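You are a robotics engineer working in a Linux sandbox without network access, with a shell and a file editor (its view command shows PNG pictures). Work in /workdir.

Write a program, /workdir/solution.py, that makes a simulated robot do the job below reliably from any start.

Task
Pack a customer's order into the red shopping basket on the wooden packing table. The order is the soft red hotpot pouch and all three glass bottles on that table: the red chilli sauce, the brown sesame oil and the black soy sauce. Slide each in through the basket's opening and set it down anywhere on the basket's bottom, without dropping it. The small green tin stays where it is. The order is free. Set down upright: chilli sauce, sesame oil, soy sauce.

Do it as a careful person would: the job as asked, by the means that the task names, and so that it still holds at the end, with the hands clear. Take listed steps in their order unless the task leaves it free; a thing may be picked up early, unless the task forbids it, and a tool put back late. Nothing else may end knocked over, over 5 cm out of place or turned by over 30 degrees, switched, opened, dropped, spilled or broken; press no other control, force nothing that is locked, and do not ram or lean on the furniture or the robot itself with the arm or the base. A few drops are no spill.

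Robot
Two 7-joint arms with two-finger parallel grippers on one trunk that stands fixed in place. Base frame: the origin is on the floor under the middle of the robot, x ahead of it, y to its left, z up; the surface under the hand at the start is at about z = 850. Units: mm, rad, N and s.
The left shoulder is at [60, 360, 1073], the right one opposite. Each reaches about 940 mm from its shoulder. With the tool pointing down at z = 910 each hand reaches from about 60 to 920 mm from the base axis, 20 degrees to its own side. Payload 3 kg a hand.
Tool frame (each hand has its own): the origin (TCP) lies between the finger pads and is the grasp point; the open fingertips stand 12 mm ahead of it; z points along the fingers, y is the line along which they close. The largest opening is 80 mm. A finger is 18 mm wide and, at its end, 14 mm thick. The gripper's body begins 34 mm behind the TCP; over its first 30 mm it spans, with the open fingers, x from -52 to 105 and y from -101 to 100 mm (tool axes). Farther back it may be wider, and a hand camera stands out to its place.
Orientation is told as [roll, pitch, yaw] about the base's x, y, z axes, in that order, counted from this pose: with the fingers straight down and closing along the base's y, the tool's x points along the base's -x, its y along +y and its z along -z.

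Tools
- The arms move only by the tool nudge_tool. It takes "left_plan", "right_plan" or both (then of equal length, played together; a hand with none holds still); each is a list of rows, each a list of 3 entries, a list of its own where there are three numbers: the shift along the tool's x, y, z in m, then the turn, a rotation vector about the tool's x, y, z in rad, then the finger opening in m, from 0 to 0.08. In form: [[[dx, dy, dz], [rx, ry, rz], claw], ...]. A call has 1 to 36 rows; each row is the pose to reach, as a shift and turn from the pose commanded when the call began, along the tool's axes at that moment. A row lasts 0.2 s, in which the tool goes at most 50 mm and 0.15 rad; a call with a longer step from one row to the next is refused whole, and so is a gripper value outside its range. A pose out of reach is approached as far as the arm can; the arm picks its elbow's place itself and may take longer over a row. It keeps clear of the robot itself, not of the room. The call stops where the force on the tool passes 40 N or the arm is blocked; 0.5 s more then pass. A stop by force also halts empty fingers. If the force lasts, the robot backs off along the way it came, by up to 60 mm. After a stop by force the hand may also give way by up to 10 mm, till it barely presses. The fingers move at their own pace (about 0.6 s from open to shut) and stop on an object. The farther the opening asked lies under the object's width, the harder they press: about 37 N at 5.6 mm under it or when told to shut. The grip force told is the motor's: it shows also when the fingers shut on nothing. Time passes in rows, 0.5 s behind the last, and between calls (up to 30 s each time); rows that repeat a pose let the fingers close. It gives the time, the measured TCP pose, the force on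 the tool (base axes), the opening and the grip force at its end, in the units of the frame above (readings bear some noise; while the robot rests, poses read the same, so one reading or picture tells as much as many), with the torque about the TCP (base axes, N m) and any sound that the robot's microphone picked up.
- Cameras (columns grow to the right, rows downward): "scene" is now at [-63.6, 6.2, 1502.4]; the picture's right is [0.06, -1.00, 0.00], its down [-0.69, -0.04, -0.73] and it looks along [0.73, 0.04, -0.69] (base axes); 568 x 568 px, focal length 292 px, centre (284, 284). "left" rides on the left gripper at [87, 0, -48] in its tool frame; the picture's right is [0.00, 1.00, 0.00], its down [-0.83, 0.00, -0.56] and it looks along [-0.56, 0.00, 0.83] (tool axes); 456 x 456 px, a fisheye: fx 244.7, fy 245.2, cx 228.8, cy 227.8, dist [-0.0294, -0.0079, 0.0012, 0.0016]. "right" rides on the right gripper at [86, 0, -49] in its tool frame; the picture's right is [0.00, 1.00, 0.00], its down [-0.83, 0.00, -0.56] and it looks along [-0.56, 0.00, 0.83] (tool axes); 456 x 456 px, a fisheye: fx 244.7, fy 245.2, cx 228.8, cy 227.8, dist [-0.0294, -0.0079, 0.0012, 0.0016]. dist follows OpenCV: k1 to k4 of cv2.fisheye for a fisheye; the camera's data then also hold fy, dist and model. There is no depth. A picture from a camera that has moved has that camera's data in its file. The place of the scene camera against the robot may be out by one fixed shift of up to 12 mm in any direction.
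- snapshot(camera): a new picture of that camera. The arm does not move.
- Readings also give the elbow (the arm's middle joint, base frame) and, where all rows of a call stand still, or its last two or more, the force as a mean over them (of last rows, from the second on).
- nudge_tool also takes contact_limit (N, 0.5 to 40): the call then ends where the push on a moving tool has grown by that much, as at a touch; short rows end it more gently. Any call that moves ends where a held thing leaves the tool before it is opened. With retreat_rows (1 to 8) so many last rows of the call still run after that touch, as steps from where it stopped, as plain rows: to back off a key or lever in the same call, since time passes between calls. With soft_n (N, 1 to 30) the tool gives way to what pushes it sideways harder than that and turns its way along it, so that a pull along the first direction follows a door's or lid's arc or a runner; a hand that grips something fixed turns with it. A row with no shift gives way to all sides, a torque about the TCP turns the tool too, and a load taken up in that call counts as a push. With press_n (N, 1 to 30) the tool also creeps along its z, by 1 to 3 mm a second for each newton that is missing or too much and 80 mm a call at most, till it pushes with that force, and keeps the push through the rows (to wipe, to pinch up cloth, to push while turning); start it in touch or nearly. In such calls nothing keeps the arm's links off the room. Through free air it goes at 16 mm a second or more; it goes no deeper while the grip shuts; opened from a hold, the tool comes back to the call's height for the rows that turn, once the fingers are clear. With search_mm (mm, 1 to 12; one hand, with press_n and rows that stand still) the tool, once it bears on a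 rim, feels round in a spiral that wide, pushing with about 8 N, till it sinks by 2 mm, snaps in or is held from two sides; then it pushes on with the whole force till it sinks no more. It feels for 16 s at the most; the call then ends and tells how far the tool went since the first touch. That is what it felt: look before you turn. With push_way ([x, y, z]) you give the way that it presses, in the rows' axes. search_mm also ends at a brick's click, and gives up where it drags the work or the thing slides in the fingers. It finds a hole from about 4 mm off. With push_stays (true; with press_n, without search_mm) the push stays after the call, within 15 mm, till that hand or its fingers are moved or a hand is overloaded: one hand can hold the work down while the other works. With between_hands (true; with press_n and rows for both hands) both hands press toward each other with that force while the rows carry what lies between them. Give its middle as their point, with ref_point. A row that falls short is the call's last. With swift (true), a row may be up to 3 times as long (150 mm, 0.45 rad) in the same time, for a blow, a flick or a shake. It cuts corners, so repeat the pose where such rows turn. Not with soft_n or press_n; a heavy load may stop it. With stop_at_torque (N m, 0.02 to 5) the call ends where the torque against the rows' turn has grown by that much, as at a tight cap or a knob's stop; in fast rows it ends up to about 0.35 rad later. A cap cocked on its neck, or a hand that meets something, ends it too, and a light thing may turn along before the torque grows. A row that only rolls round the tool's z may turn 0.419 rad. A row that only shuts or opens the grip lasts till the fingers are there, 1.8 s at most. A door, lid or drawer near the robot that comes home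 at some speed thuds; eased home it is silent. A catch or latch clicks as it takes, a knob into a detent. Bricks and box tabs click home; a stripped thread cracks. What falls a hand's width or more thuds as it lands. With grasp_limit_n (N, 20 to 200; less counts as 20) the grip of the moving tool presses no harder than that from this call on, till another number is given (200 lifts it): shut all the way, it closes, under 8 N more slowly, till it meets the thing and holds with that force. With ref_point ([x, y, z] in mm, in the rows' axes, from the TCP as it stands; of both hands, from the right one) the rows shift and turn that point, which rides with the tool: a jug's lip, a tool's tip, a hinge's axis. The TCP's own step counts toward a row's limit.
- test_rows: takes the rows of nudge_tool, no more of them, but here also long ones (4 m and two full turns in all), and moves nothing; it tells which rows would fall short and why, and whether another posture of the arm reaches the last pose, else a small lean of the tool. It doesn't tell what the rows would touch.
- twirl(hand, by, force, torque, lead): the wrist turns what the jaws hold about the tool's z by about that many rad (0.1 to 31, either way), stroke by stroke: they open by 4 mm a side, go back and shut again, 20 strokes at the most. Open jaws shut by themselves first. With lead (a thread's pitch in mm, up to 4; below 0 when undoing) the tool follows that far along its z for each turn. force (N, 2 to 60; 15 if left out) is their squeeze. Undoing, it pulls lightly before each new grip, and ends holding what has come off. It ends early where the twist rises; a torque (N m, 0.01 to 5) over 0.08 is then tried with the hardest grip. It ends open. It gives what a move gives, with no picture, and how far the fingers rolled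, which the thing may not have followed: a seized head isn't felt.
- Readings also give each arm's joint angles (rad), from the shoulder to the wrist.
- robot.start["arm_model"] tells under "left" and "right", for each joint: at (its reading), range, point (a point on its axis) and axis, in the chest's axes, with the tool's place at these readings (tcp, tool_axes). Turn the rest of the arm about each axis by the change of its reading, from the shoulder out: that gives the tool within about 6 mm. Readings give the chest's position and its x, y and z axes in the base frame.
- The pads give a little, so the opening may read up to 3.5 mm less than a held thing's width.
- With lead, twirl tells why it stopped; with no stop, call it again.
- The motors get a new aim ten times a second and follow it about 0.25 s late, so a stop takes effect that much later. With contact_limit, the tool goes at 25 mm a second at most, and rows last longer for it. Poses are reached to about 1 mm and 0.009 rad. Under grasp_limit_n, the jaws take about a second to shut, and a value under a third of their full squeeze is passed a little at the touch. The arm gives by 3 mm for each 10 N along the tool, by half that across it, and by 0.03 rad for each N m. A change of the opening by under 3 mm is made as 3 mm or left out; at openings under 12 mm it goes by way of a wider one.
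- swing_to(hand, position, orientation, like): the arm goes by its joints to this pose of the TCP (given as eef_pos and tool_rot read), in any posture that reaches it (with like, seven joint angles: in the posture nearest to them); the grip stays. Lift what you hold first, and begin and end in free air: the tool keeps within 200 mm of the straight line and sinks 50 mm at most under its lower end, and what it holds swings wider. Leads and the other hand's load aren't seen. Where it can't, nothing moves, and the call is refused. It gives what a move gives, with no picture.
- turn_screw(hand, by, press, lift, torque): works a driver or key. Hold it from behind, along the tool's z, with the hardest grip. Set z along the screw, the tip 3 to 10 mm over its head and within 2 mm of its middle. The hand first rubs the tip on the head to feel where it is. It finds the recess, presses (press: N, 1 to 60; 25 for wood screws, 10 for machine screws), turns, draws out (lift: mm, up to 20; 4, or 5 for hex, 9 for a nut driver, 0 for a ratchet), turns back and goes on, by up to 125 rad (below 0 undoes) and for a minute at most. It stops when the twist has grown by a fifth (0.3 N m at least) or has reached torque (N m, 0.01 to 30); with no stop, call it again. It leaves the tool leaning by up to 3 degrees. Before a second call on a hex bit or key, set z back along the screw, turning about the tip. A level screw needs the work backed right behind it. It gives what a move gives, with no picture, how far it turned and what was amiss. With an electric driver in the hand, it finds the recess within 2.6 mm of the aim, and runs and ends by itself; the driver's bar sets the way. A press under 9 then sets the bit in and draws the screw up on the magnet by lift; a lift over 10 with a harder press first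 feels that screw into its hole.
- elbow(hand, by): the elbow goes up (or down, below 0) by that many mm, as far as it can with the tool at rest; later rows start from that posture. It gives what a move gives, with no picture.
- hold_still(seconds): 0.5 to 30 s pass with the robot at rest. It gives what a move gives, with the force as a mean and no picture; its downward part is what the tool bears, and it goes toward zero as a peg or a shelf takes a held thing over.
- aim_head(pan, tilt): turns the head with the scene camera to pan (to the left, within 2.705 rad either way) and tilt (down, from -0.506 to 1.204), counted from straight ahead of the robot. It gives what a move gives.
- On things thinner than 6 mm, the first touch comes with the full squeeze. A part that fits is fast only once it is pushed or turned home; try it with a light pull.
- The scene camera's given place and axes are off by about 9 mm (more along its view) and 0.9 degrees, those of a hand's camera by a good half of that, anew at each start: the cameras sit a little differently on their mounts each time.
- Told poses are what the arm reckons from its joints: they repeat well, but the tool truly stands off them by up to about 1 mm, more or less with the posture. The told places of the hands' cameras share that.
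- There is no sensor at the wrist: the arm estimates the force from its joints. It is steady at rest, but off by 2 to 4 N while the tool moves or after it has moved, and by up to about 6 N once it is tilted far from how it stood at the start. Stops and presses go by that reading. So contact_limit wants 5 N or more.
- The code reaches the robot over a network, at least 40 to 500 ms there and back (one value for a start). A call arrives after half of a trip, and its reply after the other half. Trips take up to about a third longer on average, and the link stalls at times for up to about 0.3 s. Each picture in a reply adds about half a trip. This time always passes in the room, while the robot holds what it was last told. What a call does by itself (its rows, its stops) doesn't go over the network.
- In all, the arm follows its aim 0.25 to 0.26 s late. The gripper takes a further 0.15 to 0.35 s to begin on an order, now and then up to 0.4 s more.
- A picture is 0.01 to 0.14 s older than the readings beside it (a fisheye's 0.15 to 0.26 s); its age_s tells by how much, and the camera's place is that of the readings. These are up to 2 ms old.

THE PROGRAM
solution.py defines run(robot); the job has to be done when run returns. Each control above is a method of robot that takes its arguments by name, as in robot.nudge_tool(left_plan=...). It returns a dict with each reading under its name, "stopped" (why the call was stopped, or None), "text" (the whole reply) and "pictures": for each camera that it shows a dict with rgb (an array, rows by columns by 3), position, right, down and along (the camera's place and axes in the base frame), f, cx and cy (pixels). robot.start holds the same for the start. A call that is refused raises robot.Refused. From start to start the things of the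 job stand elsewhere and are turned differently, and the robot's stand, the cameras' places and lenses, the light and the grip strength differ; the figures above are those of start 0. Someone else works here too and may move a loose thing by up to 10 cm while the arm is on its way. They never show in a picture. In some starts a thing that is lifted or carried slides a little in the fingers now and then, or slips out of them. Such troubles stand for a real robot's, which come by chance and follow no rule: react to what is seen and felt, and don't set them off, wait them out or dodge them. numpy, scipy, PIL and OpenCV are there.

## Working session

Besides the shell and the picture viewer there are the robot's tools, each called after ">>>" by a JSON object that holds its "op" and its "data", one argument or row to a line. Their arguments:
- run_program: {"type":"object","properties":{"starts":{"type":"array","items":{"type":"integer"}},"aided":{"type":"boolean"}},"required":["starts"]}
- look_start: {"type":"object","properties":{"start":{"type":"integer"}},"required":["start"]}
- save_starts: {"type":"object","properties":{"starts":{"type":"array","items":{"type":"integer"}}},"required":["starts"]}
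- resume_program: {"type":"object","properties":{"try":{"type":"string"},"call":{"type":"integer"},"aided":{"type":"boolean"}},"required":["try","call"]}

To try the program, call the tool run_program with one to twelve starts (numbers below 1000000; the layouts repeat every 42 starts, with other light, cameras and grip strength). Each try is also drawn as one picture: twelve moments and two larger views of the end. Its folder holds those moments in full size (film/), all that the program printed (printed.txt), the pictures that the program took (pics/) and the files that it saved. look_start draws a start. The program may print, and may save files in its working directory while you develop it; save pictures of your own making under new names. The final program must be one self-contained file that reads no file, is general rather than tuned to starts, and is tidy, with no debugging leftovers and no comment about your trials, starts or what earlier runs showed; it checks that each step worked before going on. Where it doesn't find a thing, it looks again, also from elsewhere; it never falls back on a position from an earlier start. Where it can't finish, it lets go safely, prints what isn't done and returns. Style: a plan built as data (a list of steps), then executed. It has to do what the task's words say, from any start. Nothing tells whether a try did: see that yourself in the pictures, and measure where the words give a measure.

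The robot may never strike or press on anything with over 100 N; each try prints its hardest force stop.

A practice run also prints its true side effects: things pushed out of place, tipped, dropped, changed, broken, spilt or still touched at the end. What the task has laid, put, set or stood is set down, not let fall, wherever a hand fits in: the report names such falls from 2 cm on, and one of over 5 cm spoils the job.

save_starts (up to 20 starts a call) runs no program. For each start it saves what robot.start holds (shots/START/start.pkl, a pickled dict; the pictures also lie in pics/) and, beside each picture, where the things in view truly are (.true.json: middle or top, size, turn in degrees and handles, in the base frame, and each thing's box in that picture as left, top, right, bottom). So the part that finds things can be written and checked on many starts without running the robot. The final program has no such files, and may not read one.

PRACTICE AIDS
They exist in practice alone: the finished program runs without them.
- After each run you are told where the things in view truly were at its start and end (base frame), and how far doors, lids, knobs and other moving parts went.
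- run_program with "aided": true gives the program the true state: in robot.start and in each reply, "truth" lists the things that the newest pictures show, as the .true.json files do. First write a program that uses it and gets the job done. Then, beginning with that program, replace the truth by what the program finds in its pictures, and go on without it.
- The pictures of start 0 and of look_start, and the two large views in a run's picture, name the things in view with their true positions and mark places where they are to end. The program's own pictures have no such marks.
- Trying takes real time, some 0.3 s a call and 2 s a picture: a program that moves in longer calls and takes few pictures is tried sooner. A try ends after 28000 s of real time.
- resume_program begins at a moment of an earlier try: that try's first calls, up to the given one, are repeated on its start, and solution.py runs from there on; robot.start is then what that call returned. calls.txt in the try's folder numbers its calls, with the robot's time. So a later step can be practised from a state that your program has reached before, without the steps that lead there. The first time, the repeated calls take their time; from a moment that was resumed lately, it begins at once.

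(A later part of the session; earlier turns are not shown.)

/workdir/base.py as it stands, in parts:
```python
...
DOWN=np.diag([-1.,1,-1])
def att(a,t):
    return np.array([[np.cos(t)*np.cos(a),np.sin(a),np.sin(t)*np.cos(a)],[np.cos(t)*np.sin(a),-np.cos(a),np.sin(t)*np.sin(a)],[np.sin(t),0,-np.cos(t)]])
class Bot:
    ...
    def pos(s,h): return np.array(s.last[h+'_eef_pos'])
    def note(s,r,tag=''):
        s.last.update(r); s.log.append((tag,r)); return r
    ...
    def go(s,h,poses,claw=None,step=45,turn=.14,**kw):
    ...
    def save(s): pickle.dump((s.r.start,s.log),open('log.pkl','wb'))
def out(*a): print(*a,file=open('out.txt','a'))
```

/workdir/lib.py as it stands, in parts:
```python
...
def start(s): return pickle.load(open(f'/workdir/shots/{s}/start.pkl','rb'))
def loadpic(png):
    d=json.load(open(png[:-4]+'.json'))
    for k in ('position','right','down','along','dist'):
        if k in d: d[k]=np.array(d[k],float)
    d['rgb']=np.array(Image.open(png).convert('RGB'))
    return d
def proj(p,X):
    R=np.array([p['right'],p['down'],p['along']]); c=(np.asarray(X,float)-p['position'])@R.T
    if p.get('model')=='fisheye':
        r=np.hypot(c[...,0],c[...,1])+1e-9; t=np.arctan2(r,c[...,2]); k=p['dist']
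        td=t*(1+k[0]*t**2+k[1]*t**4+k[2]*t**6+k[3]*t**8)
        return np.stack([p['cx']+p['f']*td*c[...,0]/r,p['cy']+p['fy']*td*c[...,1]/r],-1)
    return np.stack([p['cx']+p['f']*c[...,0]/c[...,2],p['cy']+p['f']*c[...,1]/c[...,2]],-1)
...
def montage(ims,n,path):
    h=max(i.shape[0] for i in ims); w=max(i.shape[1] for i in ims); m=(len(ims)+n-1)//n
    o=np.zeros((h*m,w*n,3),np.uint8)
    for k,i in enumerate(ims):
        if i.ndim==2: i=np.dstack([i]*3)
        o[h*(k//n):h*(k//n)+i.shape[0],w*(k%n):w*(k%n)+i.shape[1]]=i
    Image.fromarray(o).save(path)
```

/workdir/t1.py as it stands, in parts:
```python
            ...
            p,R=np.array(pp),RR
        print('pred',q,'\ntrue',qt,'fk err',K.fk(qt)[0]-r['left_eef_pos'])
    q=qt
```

>>> {"op": "run_program", "data": {
  "starts": [0,1],
  "aided": true
}}

```text
start 0: the program ran to its end; ended at 116 s after 49 calls; force stops 0; side effects: none; picture: runs/005_start0/film.png
truly, at the start (base frame, mm): chilli sauce bottle middle [661.0, 257.0, 975.0], turned -90.0 degrees; basket top [713.0, -265.0, 854.0], turned -144.0 degrees; sesame oil bottle middle [452.0, 391.0, 968.0], turned 90.0 degrees; hotpot base pouch middle [843.0, 110.0, 985.0], turned -92.0 degrees; soy sauce bottle middle [765.0, 375.0, 975.0], turned 176.0 degrees; shopping basket right handle middle [583.0, -361.0, 1084.0], turned to 90.0 degrees (shut 90.0, open -12.0); shopping basket middle [713.0, -265.0, 965.0], turned -144.0 degrees; shopping basket left handle middle [844.0, -171.0, 1084.0], turned to 90.0 degrees (shut 90.0, open -12.0); mint tin middle [570.0, 452.0, 883.0], turned 0.0 degrees; small dark soy carton middle [900.0, -200.0, 1470.0], turned -91.0 degrees; small noodle carton middle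 [900.0, 360.0, 1470.0], turned -86.0 degrees
truly, at the end (base frame, mm): chilli sauce bottle middle [661.0, 257.0, 975.0], turned -90.0 degrees; basket top [713.0, -265.0, 854.0], turned -144.0 degrees; sesame oil bottle middle [452.0, 391.0, 968.0], turned 90.0 degrees; hotpot base pouch middle [843.0, 110.0, 985.0], turned -92.0 degrees; soy sauce bottle middle [765.0, 375.0, 975.0], turned 176.0 degrees; shopping basket right handle middle [583.0, -361.0, 1084.0], turned to 90.0 degrees (shut 90.0, open -12.0); small noodle carton middle [900.0, 360.0, 1470.0], turned -86.0 degrees; mint tin middle [570.0, 452.0, 883.0], turned 0.0 degrees; shopping basket middle [713.0, -265.0, 965.0], turned -144.0 degrees; shopping basket left handle middle [844.0, -171.0, 1084.0], turned to 90.0 degrees (shut 90.0, open -12.0); small vinegar carton middle [900.0, 80.0, 1470.0], turned -91.0 degrees; small dark soy carton middle [900.0, -200.0, 1470.0], turned -91.0 degrees
truly, parts that move: shopping basket right handle turns from 90 (shut) to -12 (open) degrees: 90 at the start, 90 to 90 on the way, 90 at the end; shopping basket left handle turns from 90 (shut) to -12 (open) degrees: 90 at the start, 90 to 90 on the way, 90 at the end

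start 1: the program ran to its end; ended at 52 s after 31 calls; force stops 0; side effects: none; picture: runs/005_start1/film.png
truly, at the start (base frame, mm): chilli sauce bottle middle [564.0, 223.0, 975.0], turned 179.0 degrees; basket top [688.0, -176.0, 854.0], turned -45.0 degrees; sesame oil bottle middle [513.0, 343.0, 968.0], turned 91.0 degrees; hotpot base pouch middle [890.0, 150.0, 985.0], turned 0.0 degrees; soy sauce bottle middle [897.0, 414.0, 975.0], turned -10.0 degrees; shopping basket left handle middle [575.0, -60.0, 1084.0], turned to 90.0 degrees (shut 90.0, open -12.0); shopping basket middle [688.0, -176.0, 965.0], turned -45.0 degrees; shopping basket right handle middle [803.0, -290.0, 1084.0], turned to 90.0 degrees (shut 90.0, open -12.0); mint tin middle [710.0, 450.0, 883.0], turned 0.0 degrees; packing table third bay top drawer middle [596.0, -171.0, 706.0], slid to 0.0 (shut 0.0, open 336.0)
truly, at the end (base frame, mm): chilli sauce bottle middle [564.0, 223.0, 975.0], turned 179.0 degrees; basket top [688.0, -176.0, 854.0], turned -45.0 degrees; sesame oil bottle middle [513.0, 343.0, 968.0], turned 91.0 degrees; hotpot base pouch middle [686.0, 206.0, 984.0]; soy sauce bottle middle [897.0, 414.0, 975.0], turned -10.0 degrees; shopping basket left handle middle [575.0, -60.0, 1084.0], turned to 90.0 degrees (shut 90.0, open -12.0); shopping basket right handle middle [803.0, -290.0, 1084.0], turned to 90.0 degrees (shut 90.0, open -12.0); small noodle carton middle [900.0, 310.0, 1470.0], turned -86.0 degrees; shopping basket middle [688.0, -176.0, 965.0], turned -45.0 degrees; mint tin middle [710.0, 450.0, 883.0], turned 0.0 degrees; small vinegar carton middle [900.0, 30.0, 1470.0], turned -91.0 degrees; small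 dark soy carton middle [900.0, -250.0, 1470.0], turned -91.0 degrees
truly, parts that move: shopping basket left handle turns from 90 (shut) to -12 (open) degrees: 90 at the start, 90 to 90 on the way, 90 at the end; shopping basket right handle turns from 90 (shut) to -12 (open) degrees: 90 at the start, 90 to 90 on the way, 90 at the end; packing table third bay top drawer slides from 0 (shut) to 336 (open) mm: 0 at the start, 0 to 0 on the way, 0 at the end
```

```bash
cd /workdir; grep  'PROBE\|short' runs/005_start0/out.txt | cut -c1-175; tail -n +4 runs/005_start1/out.txt | cut -c1-165; python3 - <<'E'
from lib import *
fs=sorted(glob.glob('runs/005_start1/pics/*.png'))[3:]
ims=[]
for f in fs:
    im=loadpic(f)['rgb'].copy()
    if 'scene' in f: im=im[130:400,90:360]
    im=cv2.resize(im,(340,340),interpolation=cv2.INTER_AREA)
    cv2.putText(im,f.split('/')[-1],(5,15),0,.5,(255,255,0)); ims.append(im)
montage(ims,5,'v/a.png')
s,l=pickle.load(open('runs/005_start1/log.pkl','rb'))
for t,r in l:
    if t=='snap': print([ {k:v for k,v in x.items() if k!='name'} for x in r['truth'] if 'pouch' in x['name']],r['left_eef_pos'])
E
```

```text
PROBE front [ 757.6  329.8 1367.6] [-4.1, 0.4, 4.9] True
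['left hand out of reach, approached as far as the arm can: row 2 (row 2: joint 6 at its end (1 is at the shoulder); short by 18.0 mm and 0.0 rad)']
PROBE under [ 790.3  330.4 1344.4] [-4.1, 0.1, 2.1] True
['left hand out of reach, approached as far as the arm can: row 1 (row 1: joint 6 at its end (1 is at the shoulder); short by 22.0 mm and 0.0 rad)']
PROBE back 825 [ 825.   330.  1302.7] [-4.3, -0.8, 2.1] True
PROBE back 845 [ 845.3  330.4 1302.8] [-3.9, 1.3, 3.0] True
PROBE back 875 [ 874.7  329.6 1302.6] [-3.8, 0.8, 2.3] True
PROBE back 900 [ 899.9  330.5 1302.9] [-3.1, 0.1, 2.3] True
['left hand out of reach, approached as far as the arm can: row 3 (row 3: joint 6 at its end (1 is at the shoulder); short by 30.0 mm and 0.0 rad)']
PROBE cam 1285 [ 768.6  329.9 1285.9] [-2.3, 0.4, 2.1] True
PROBE cam 1265 [ 737.4  330.  1265.1] [-1.5, -0.4, 4.1] True
PROBE cam 1245 [ 739.2  330.2 1243.8] [-2.3, -0.3, 3.3] True
PROBE camtop [ 788.7  330.4 1228.9] [-1.1, 1.0, 0.7] True
PROBE l7 45 [ 899.7  328.6 1150.6] [-1.1, -0.1, 2.7] True
PROBE l7 35 [ 845.1  329.6 1152.8] [0.7, 0.9, 2.2] True
left -> [ 800.  150. 1150.] at [ 799.8  150.2 1150.9] rot err 0.003 q [-0.141, 0.382, 0.466, 1.674, -0.986, 0.405, -2.136] F [-3.7, 0.5, -1.7] gap 80.0 None [] 20.3
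left -> [ 865.  150. 1135.] at [ 864.5  150.4 1135.9] rot err 0.002 q [-0.091, 0.609, 0.454, 1.388, -0.972, 0.473, -2.241] F [-2.7, 1.4, -0.9] gap 80.0 None [] 22.3
left -> [ 890.  150. 1100.] at [ 890.2  150.4 1100.4] rot err 0.002 q [-0.051, 0.733, 0.421, 1.271, -0.998, 0.461, -2.243] F [-4.7, -1.5, 1.1] gap 80.0 None [] 25.2
left -> [ 890.  150. 1100.] at [ 889.5  150.2 1100.3] rot err 0.004 q [-0.052, 0.731, 0.422, 1.274, -0.997, 0.463, -2.244] F [-4.6, -1.3, 0.7] gap 2.0 None [] 27.5
left -> [ 890.  150. 1115.] at [ 889.8  149.7 1115.5] rot err 0.002 q [-0.058, 0.719, 0.44, 1.262, -0.972, 0.485, -2.274] F [-3.9, -0.1, -4.2] gap 1.8 None [] 30.1
left -> [ 700.  180. 1115.] at [ 699.9  179.4 1115.3] rot err 0.002 q [-0.152, 0.099, 0.374, 2.091, -1.126, 0.213, -1.909] F [-2.2, 1.1, -3.9] gap 1.8 None [] 33.9
left -> [ 680.  180. 1365.] at [ 681.1  180.  1365.2] rot err 0.004 q [-0.08, -0.127, 0.372, 1.791, -0.314, 0.653, -2.663] F [-3.2, 0.8, -5.2] gap 1.8 None [] 37.2
left -> [ 680.  200. 1115.] at [ 679.8  200.8 1115.8] rot err 0.003 q [1.894, -0.419, -1.689, 2.241, -0.71, 0.047, -2.957] F [-2.7, -0.3, -4.1] gap 1.8 None [] 43.8
left -> [ 680.  200. 1090.] at [ 680.   200.8 1100.3] rot err 0.004 q [1.958, -0.403, -1.772, 2.251, -0.726, 0.003, -2.943] F [-2.7, 0.9, -1.8] gap 1.8 stopped in ro
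[]
left -> [ 680.  201. 1100.] at [ 680.6  201.  1099.2] rot err 0.005 q [1.967, -0.407, -1.778, 2.248, -0.726, 0.005, -2.944] F [-2.8, 1.0, 0.3] gap 60.2 None [] 48.4
left -> [ 650.  220. 1200.] at [ 649.8  219.  1199.2] rot err 0.005 q [1.515, -0.565, -1.244, 2.246, -0.738, 0.297, -2.962] F [-1.8, -0.1, 0.6] gap 60.2 None [] 50.4Traceback (most recent call last):
  File "<stdin>", line 12, in <module>
KeyError: 'left_eef_pos'
```

View /workdir/v/a.png

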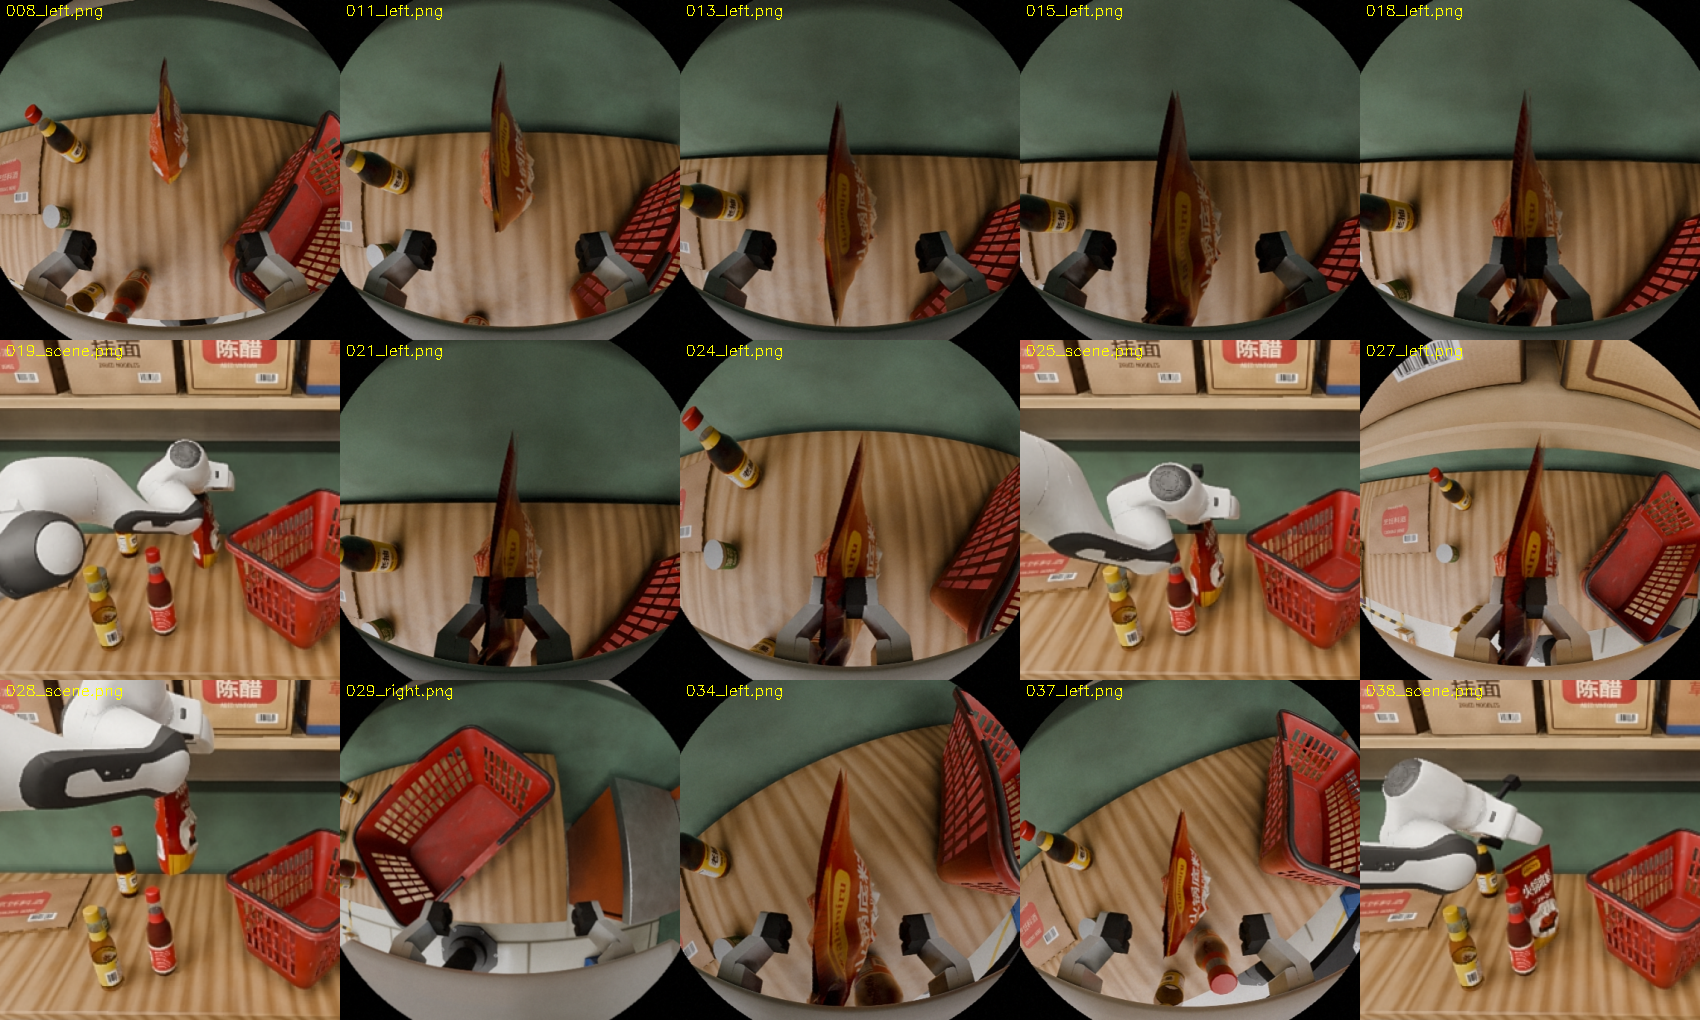

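```bash
cd /workdir; cat base.py > solution.py; cat >> solution.py <<'E'
def run(robot):
    b=Bot(robot); rad=np.radians
    def snap(c): b.note(robot.snapshot(camera=c),'snap')
    def home(h,sg):
        r=b.note(robot.swing_to(hand=h,position=[520,sg*330,1280],orientation=[0,rad(45),np.pi],like=[0,-.6,0,2.3,0,.6,-3.1]))
        b.cmd[h]=(np.array([520,sg*330,1280.]),att(0,rad(45)))
    def probe(tag,h,p,d,A):
        p=np.array(p,float); b.go(h,[(p,A)])
        r=b.go(h,[(p+d,A)],step=2,contact_limit=5)
        out('PROBE',tag,b.pos(h),r[h+'_force'],r[h+'_wrist_torque'],bool(r['stopped']),r[h+'_joint angles'])
        b.cmd[h]=(b.pos(h),A); b.go(h,[(p,A)])
    for h,sg in(('left',1),('right',-1)):
        p=b.pos(h)
        b.go(h,[([p[0]-20,p[1],1260],DOWN),([430,sg*330,1280],DOWN)])
    home('right',-1); home('left',1)
    h='left'
    H=att(0,rad(90)); y=300
    roll=lambda a:H@Rot.from_rotvec([0,0,rad(a)]).as_matrix()
    b.go(h,[([680,y,1400],att(0,rad(60))),([700,y,1400],roll(0))],claw=0)
    r=b.note(robot.swing_to(hand=h,position=[730,y,1280],orientation=Rot.from_matrix(roll(180)@DOWN.T).as_euler('xyz').tolist(),like=[-.8,.5,1.3,2.,1.5,.5,0]))
    b.cmd[h]=(np.array([730,y,1280.]),roll(180)); out(r['left_joint angles'],r['left_elbow'])
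    snap('scene');snap('right')
    for x in(803,807,811,816,822): probe('back %d'%x,h,[x,y,1285],[0,0,65],roll(180))
    for a in(165,195,150,210,120,90,60):
        b.go(h,[([834,y,1230],b.cmd[h][1])])
        probe('roll %d'%a,h,[834,y,1230 if abs(a-180)>20 else 1260],[0,0,70],roll(a))
    b.go(h,[([834,y,1230],roll(180))])
    for x in(920,950,980): probe('deep %d'%x,h,[x,y,1255],[0,0,65],roll(180)); 
    snap('scene')
    b.save()
E
```

```text
(no output)
```

>>> {"op": "run_program", "data": {
  "starts": [0]
}}

```text
start 0: the program ran to its end; ended at 163 s after 62 calls; force stops 0; side effects: bottle sesame is still touched; picture: runs/006_start0/film.png
truly, at the start (base frame, mm): chilli sauce bottle middle [661.0, 257.0, 975.0], turned -90.0 degrees; basket top [713.0, -265.0, 854.0], turned -144.0 degrees; sesame oil bottle middle [452.0, 391.0, 968.0], turned 90.0 degrees; hotpot base pouch middle [843.0, 110.0, 985.0], turned -92.0 degrees; soy sauce bottle middle [765.0, 375.0, 975.0], turned 176.0 degrees; shopping basket right handle middle [583.0, -361.0, 1084.0], turned to 90.0 degrees (shut 90.0, open -12.0); shopping basket middle [713.0, -265.0, 965.0], turned -144.0 degrees; shopping basket left handle middle [844.0, -171.0, 1084.0], turned to 90.0 degrees (shut 90.0, open -12.0); mint tin middle [570.0, 452.0, 883.0], turned 0.0 degrees; small dark soy carton middle [900.0, -200.0, 1470.0], turned -91.0 degrees; small noodle carton middle [900.0, 360.0, 1470.0], turned -86.0 degrees
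truly, at the end (base frame, mm): chilli sauce bottle middle [661.0, 257.0, 975.0], turned -90.0 degrees; basket top [713.0, -265.0, 854.0], turned -144.0 degrees; sesame oil bottle middle [455.0, 393.0, 968.0], turned 90.0 degrees; hotpot base pouch middle [843.0, 110.0, 985.0], turned -92.0 degrees; soy sauce bottle middle [765.0, 375.0, 975.0], turned 176.0 degrees; shopping basket right handle middle [583.0, -361.0, 1084.0], turned to 90.0 degrees (shut 90.0, open -12.0); small noodle carton middle [900.0, 360.0, 1470.0], turned -86.0 degrees; small vinegar carton middle [900.0, 80.0, 1470.0], turned -91.0 degrees; shopping basket middle [713.0, -265.0, 965.0], turned -144.0 degrees; small cooking wine carton middle [900.0, 640.0, 1470.0], turned -89.0 degrees; shopping basket left handle middle [844.0, -171.0, 1084.0], turned to 90.0 degrees (shut 90.0, open -12.0); small dark soy carton middle [900.0, -200.0, 1470.0], turned -91.0 degrees
truly, parts that move: shopping basket right handle turns from 90 (shut) to -12 (open) degrees: 90 at the start, 90 to 90 on the way, 90 at the end; shopping basket left handle turns from 90 (shut) to -12 (open) degrees: 90 at the start, 90 to 90 on the way, 90 at the end
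<frozen runpy>:88: UserWarning: Gimbal lock detected. Setting third angle to zero since it is not possible to uniquely determine all angles.
```

```bash
cd /workdir; d=$(ls -d runs/*|tail -1); grep  'PROBE\|short' $d/out.txt | cut -c1-175; python3 - <<'E'
from lib import *
s,l=pickle.load(open('runs/005_start1/log.pkl','rb'))
for t,r in l:
    if t=='snap': print([ {k:v for k,v in x.items() if k!='name'} for x in r['truth'] if 'pouch' in x['name']])
ims=[cv2.resize(loadpic(f'runs/005_start1/pics/{n}.png')['rgb'][b[0]:b[1],b[2]:b[3]],(500,500),interpolation=cv2.INTER_CUBIC) for n,b in(('021_left',(256,456,128,328)),('028_scene',(160,300,160,300)),('038_scene',(180,350,100,270)))]
montage(ims,3,'v/a.png')
E
```

```text
PROBE back 803 [ 803.2  300.  1344.4] [-4.1, -0.4, 2.1] [-0.19, 0.0, 0.46] True [-1.881, -0.948, 1.501, 1.573, 2.386, 0.356, -1.429]
PROBE back 807 [ 806.6  300.3 1338.1] [-4.1, 0.1, 2.9] [-0.18, -0.1, 0.5] True [-1.892, -0.955, 1.513, 1.567, 2.407, 0.354, -1.443]
PROBE back 811 [ 811.1  299.3 1336.9] [-3.9, -0.4, 3.0] [-0.24, -0.06, 0.44] True [-1.909, -0.96, 1.524, 1.55, 2.409, 0.349, -1.438]
PROBE back 816 [ 816.1  300.4 1303.2] [-3.8, 1.2, 2.2] [0.02, -0.07, 0.33] True [-1.915, -1.037, 1.517, 1.588, 2.532, 0.387, -1.489]
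PROBE back 822 [ 821.7  299.7 1303.3] [-3.5, 0.0, 2.7] [-0.07, -0.08, 0.38] True [-1.936, -1.047, 1.524, 1.564, 2.522, 0.384, -1.466]
PROBE roll 165 [ 834.4  300.3 1301. ] [-4.0, 0.4, 2.0] [0.11, -0.17, 0.36] True [-1.991, -0.963, 1.621, 1.487, 2.529, 0.321, -1.309]
PROBE roll 195 [ 833.7  300.8 1300.8] [-4.1, -0.2, 4.3] [0.01, 0.09, 0.49] True [-1.984, -1.182, 1.459, 1.539, 2.51, 0.442, -1.562]
PROBE roll 150 [ 833.9  299.1 1291. ] [-4.3, 0.1, 3.3] [0.04, -0.16, 0.38] True [-2.0, -0.885, 1.695, 1.48, 2.581, 0.279, -1.185]
PROBE roll 210 [ 834.2  300.3 1289.5] [-4.4, 1.1, 3.2] [-0.01, -0.12, 0.38] True [-2.0, -1.342, 1.367, 1.576, 2.553, 0.515, -1.688]
PROBE roll 120 [ 834.2  299.8 1261.8] [-4.7, 0.0, 3.0] [0.14, -0.07, 0.44] True [-2.026, -0.789, 1.799, 1.499, 2.773, 0.265, -0.972]
PROBE roll 90 [ 834.4  299.5 1253.7] [-3.8, 0.6, 0.8] [-0.17, -0.35, 0.47] True [-2.019, -0.813, 1.784, 1.515, 2.808, 0.283, -0.454]
PROBE roll 60 [ 833.5  299.8 1260.8] [-3.8, -0.3, 1.5] [0.0, -0.08, 0.49] True [-2.026, -0.78, 1.805, 1.503, 2.779, 0.265, 0.063]
PROBE deep 920 [ 919.9  300.4 1303.2] [-3.7, 0.2, 2.1] [-0.05, -0.02, 0.43] True [-2.353, -1.353, 1.431, 1.058, 2.395, 0.374, -0.915]
PROBE deep 950 [ 950.5  300.2 1303.1] [-4.2, 1.1, 1.8] [-0.06, -0.12, 0.32] True [-2.552, -1.382, 1.429, 0.763, 2.244, 0.298, -0.681]
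['left hand out of reach, approached as far as the arm can: row 17 (row 17: joint 1 at its end (1 is at the shoulder); short by 3.0 mm and 0.0 rad)']
PROBE deep 980 [ 971.6  300.4 1285.9] [-5.1, -0.7, 3.2] [-0.05, -0.06, 0.62] False [-2.862, -1.569, 0.782, 0.452, 2.475, 0.323, -0.161]
['left hand out of reach, approached as far as the arm can: row 1 (row 1: joint 1 at its end (1 is at the shoulder); short by 22.0 mm and 0.0 rad)']
[{'centre': [890.0, 150.0, 985.0], 'size': [155.0, 74.0, 270.0], 'yaw': 0.0, 'tilt': 0, 'foot_top_z': [850.0, 1120.0]}]
[{'centre': [890.0, 150.0, 985.0], 'size': [155.0, 74.0, 270.0], 'yaw': 0.0, 'tilt': 0, 'foot_top_z': [850.0, 1120.0]}]
[{'centre': [890.0, 150.0, 985.0], 'size': [155.0, 74.0, 270.0], 'yaw': 0.0, 'tilt': 0, 'foot_top_z': [850.0, 1120.0]}]
[{'centre': [893.0, 152.0, 984.0], 'corners': [[826.0, 172.0, 1091.0], [813.0, 145.0, 851.0], [940.0, 113.0, 934.0], [974.0, 156.0, 1116.0]], 'top_z': 1118.0}]
[{'centre': [894.0, 149.0, 984.0], 'corners': [[891.0, 194.0, 879.0], [813.0, 145.0, 852.0], [903.0, 103.0, 892.0], [974.0, 147.0, 1117.0]], 'top_z': 1118.0}]
[{'centre': [894.0, 149.0, 984.0], 'corners': [[891.0, 194.0, 879.0], [813.0, 145.0, 852.0], [903.0, 103.0, 892.0], [975.0, 147.0, 1116.0]], 'top_z': 1118.0}]
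[{'centre': [898.0, 150.0, 995.0], 'corners': [[833.0, 175.0, 862.0], [833.0, 133.0, 888.0], [944.0, 111.0, 943.0], [961.0, 169.0, 861.0]], 'top_z': 1132.0}]
[{'centre': [707.0, 179.0, 994.0], 'corners': [[759.0, 207.0, 902.0], [630.0, 195.0, 861.0], [654.0, 152.0, 915.0], [784.0, 166.0, 1115.0]], 'top_z': 1131.0}]
[{'centre': [707.0, 179.0, 994.0], 'corners': [[759.0, 208.0, 902.0], [630.0, 194.0, 861.0], [667.0, 142.0, 943.0], [785.0, 167.0, 1128.0]], 'top_z': 1131.0}]
[{'centre': [686.0, 180.0, 1245.0], 'corners': [[736.0, 210.0, 1152.0], [607.0, 196.0, 1112.0], [645.0, 143.0, 1193.0], [765.0, 168.0, 1377.0]], 'top_z': 1381.0}]
[{'centre': [686.0, 180.0, 1244.0], 'corners': [[735.0, 209.0, 1152.0], [606.0, 194.0, 1112.0], [632.0, 152.0, 1166.0], [765.0, 169.0, 1377.0]], 'top_z': 1381.0}]
[{'centre': [685.0, 180.0, 1244.0], 'corners': [[734.0, 210.0, 1151.0], [604.0, 194.0, 1113.0], [631.0, 152.0, 1166.0], [765.0, 169.0, 1377.0]], 'top_z': 1381.0}]
[{'centre': [687.0, 202.0, 984.0], 'corners': [[709.0, 240.0, 878.0], [618.0, 243.0, 851.0], [669.0, 158.0, 892.0], [754.0, 158.0, 1117.0]], 'top_z': 1118.0}]
[{'centre': [686.0, 206.0, 984.0], 'corners': [[629.0, 258.0, 1103.0], [618.0, 243.0, 851.0], [704.0, 147.0, 935.0], [752.0, 167.0, 1119.0]], 'top_z': 1119.0}]
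[{'centre': [686.0, 206.0, 984.0], 'corners': [[629.0, 259.0, 1103.0], [618.0, 243.0, 851.0], [704.0, 147.0, 935.0], [752.0, 167.0, 1119.0]], 'top_z': 1119.0}]
```

View /workdir/v/a.png

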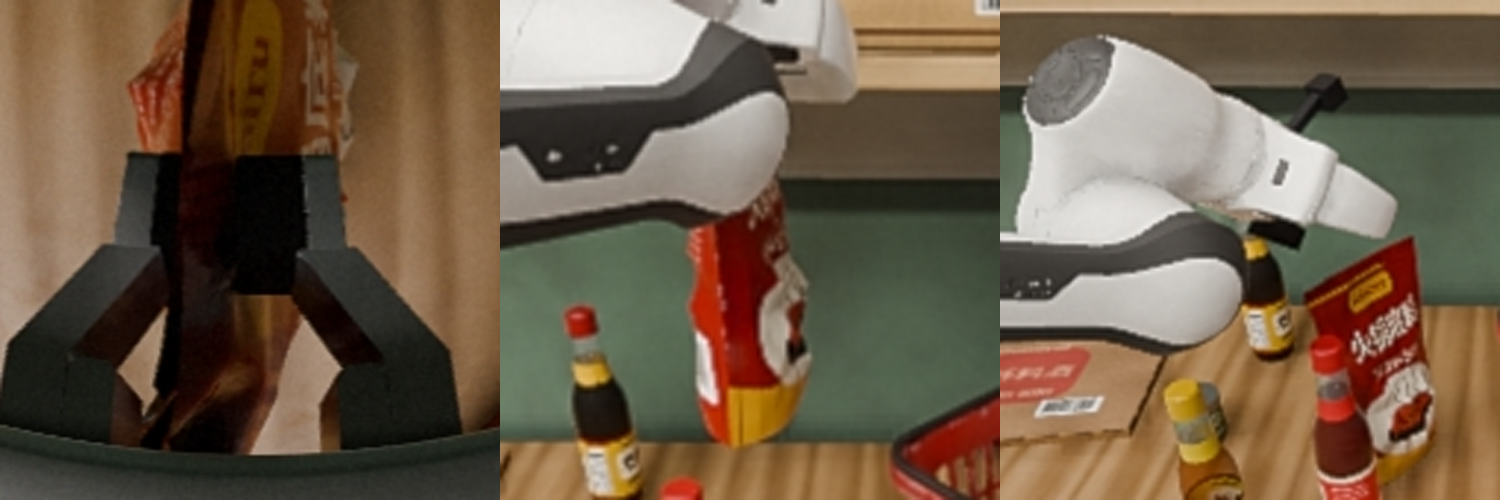

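```bash
cd /workdir; cat > t2.py <<'E'
from lib import *; from kin import *
s,l=pickle.load(open('runs/005_start1/log.pkl','rb'))
last=dict(s); ims=[]
for t,r in l:
    last.update(r)
    if t=='snap' and 'scene' in r['pictures']:
        p=r['pictures']['scene']; im=cv2.resize(p['rgb'],None,fx=2,fy=2,interpolation=cv2.INTER_CUBIC)
        for h in('left','right'):
            K=Kin(s['arm_model'][h],np.array(s['chest position']))
            c,R,P,A=K.fk(np.array(last[h+'_joint angles']))
            W=P[4]; a=A[4]*np.sign(A[4]@(W-P[3])); b=A[5]*(-1 if h=='left' else 1)
            S=[(W-a*d+b*e,r) for d,e,r in[(320,0,60),(260,0,60),(205,15,55),(150,70,38),(100,85,35),(50,90,38),(0,78,52),(0,30,54),(0,-5,52)]]+[(P[3],75)]
            S+=[(c+R@np.array(v),r) for v,r in[((0,0,-245),55),((0,0,-205),55),((0,0,-165),53),((0,0,-125),53),((88,0,-66),22),((0,80,-55),22),((0,-80,-55),22),((-37,0,-59),20),((0,72,-95),33),((0,-72,-95),33)]]
            for x,r in S:
                uv=proj(p,x)*2+.5; d=(x-p['position'])@p['along']
                cv2.circle(im,tuple(int(v) for v in uv),int(2*r*p['f']/d),(0,255,255),1)
        ims.append(im[250:750,0:1136])
ims=[cv2.resize(i,None,fx=.7,fy=.7,interpolation=cv2.INTER_AREA) for i in ims]
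for k,b in((11,(60,200,250,568)),(22,(130,270,250,568))):
    ims.append(cv2.resize(start(k)['pictures']['scene']['rgb'][b[0]:b[1],b[2]:b[3]],None,fx=2.5,fy=2.5,interpolation=cv2.INTER_CUBIC))
montage(ims,2,'v/a.png')
E
python3 t2.py
```

```text
(no output)
```

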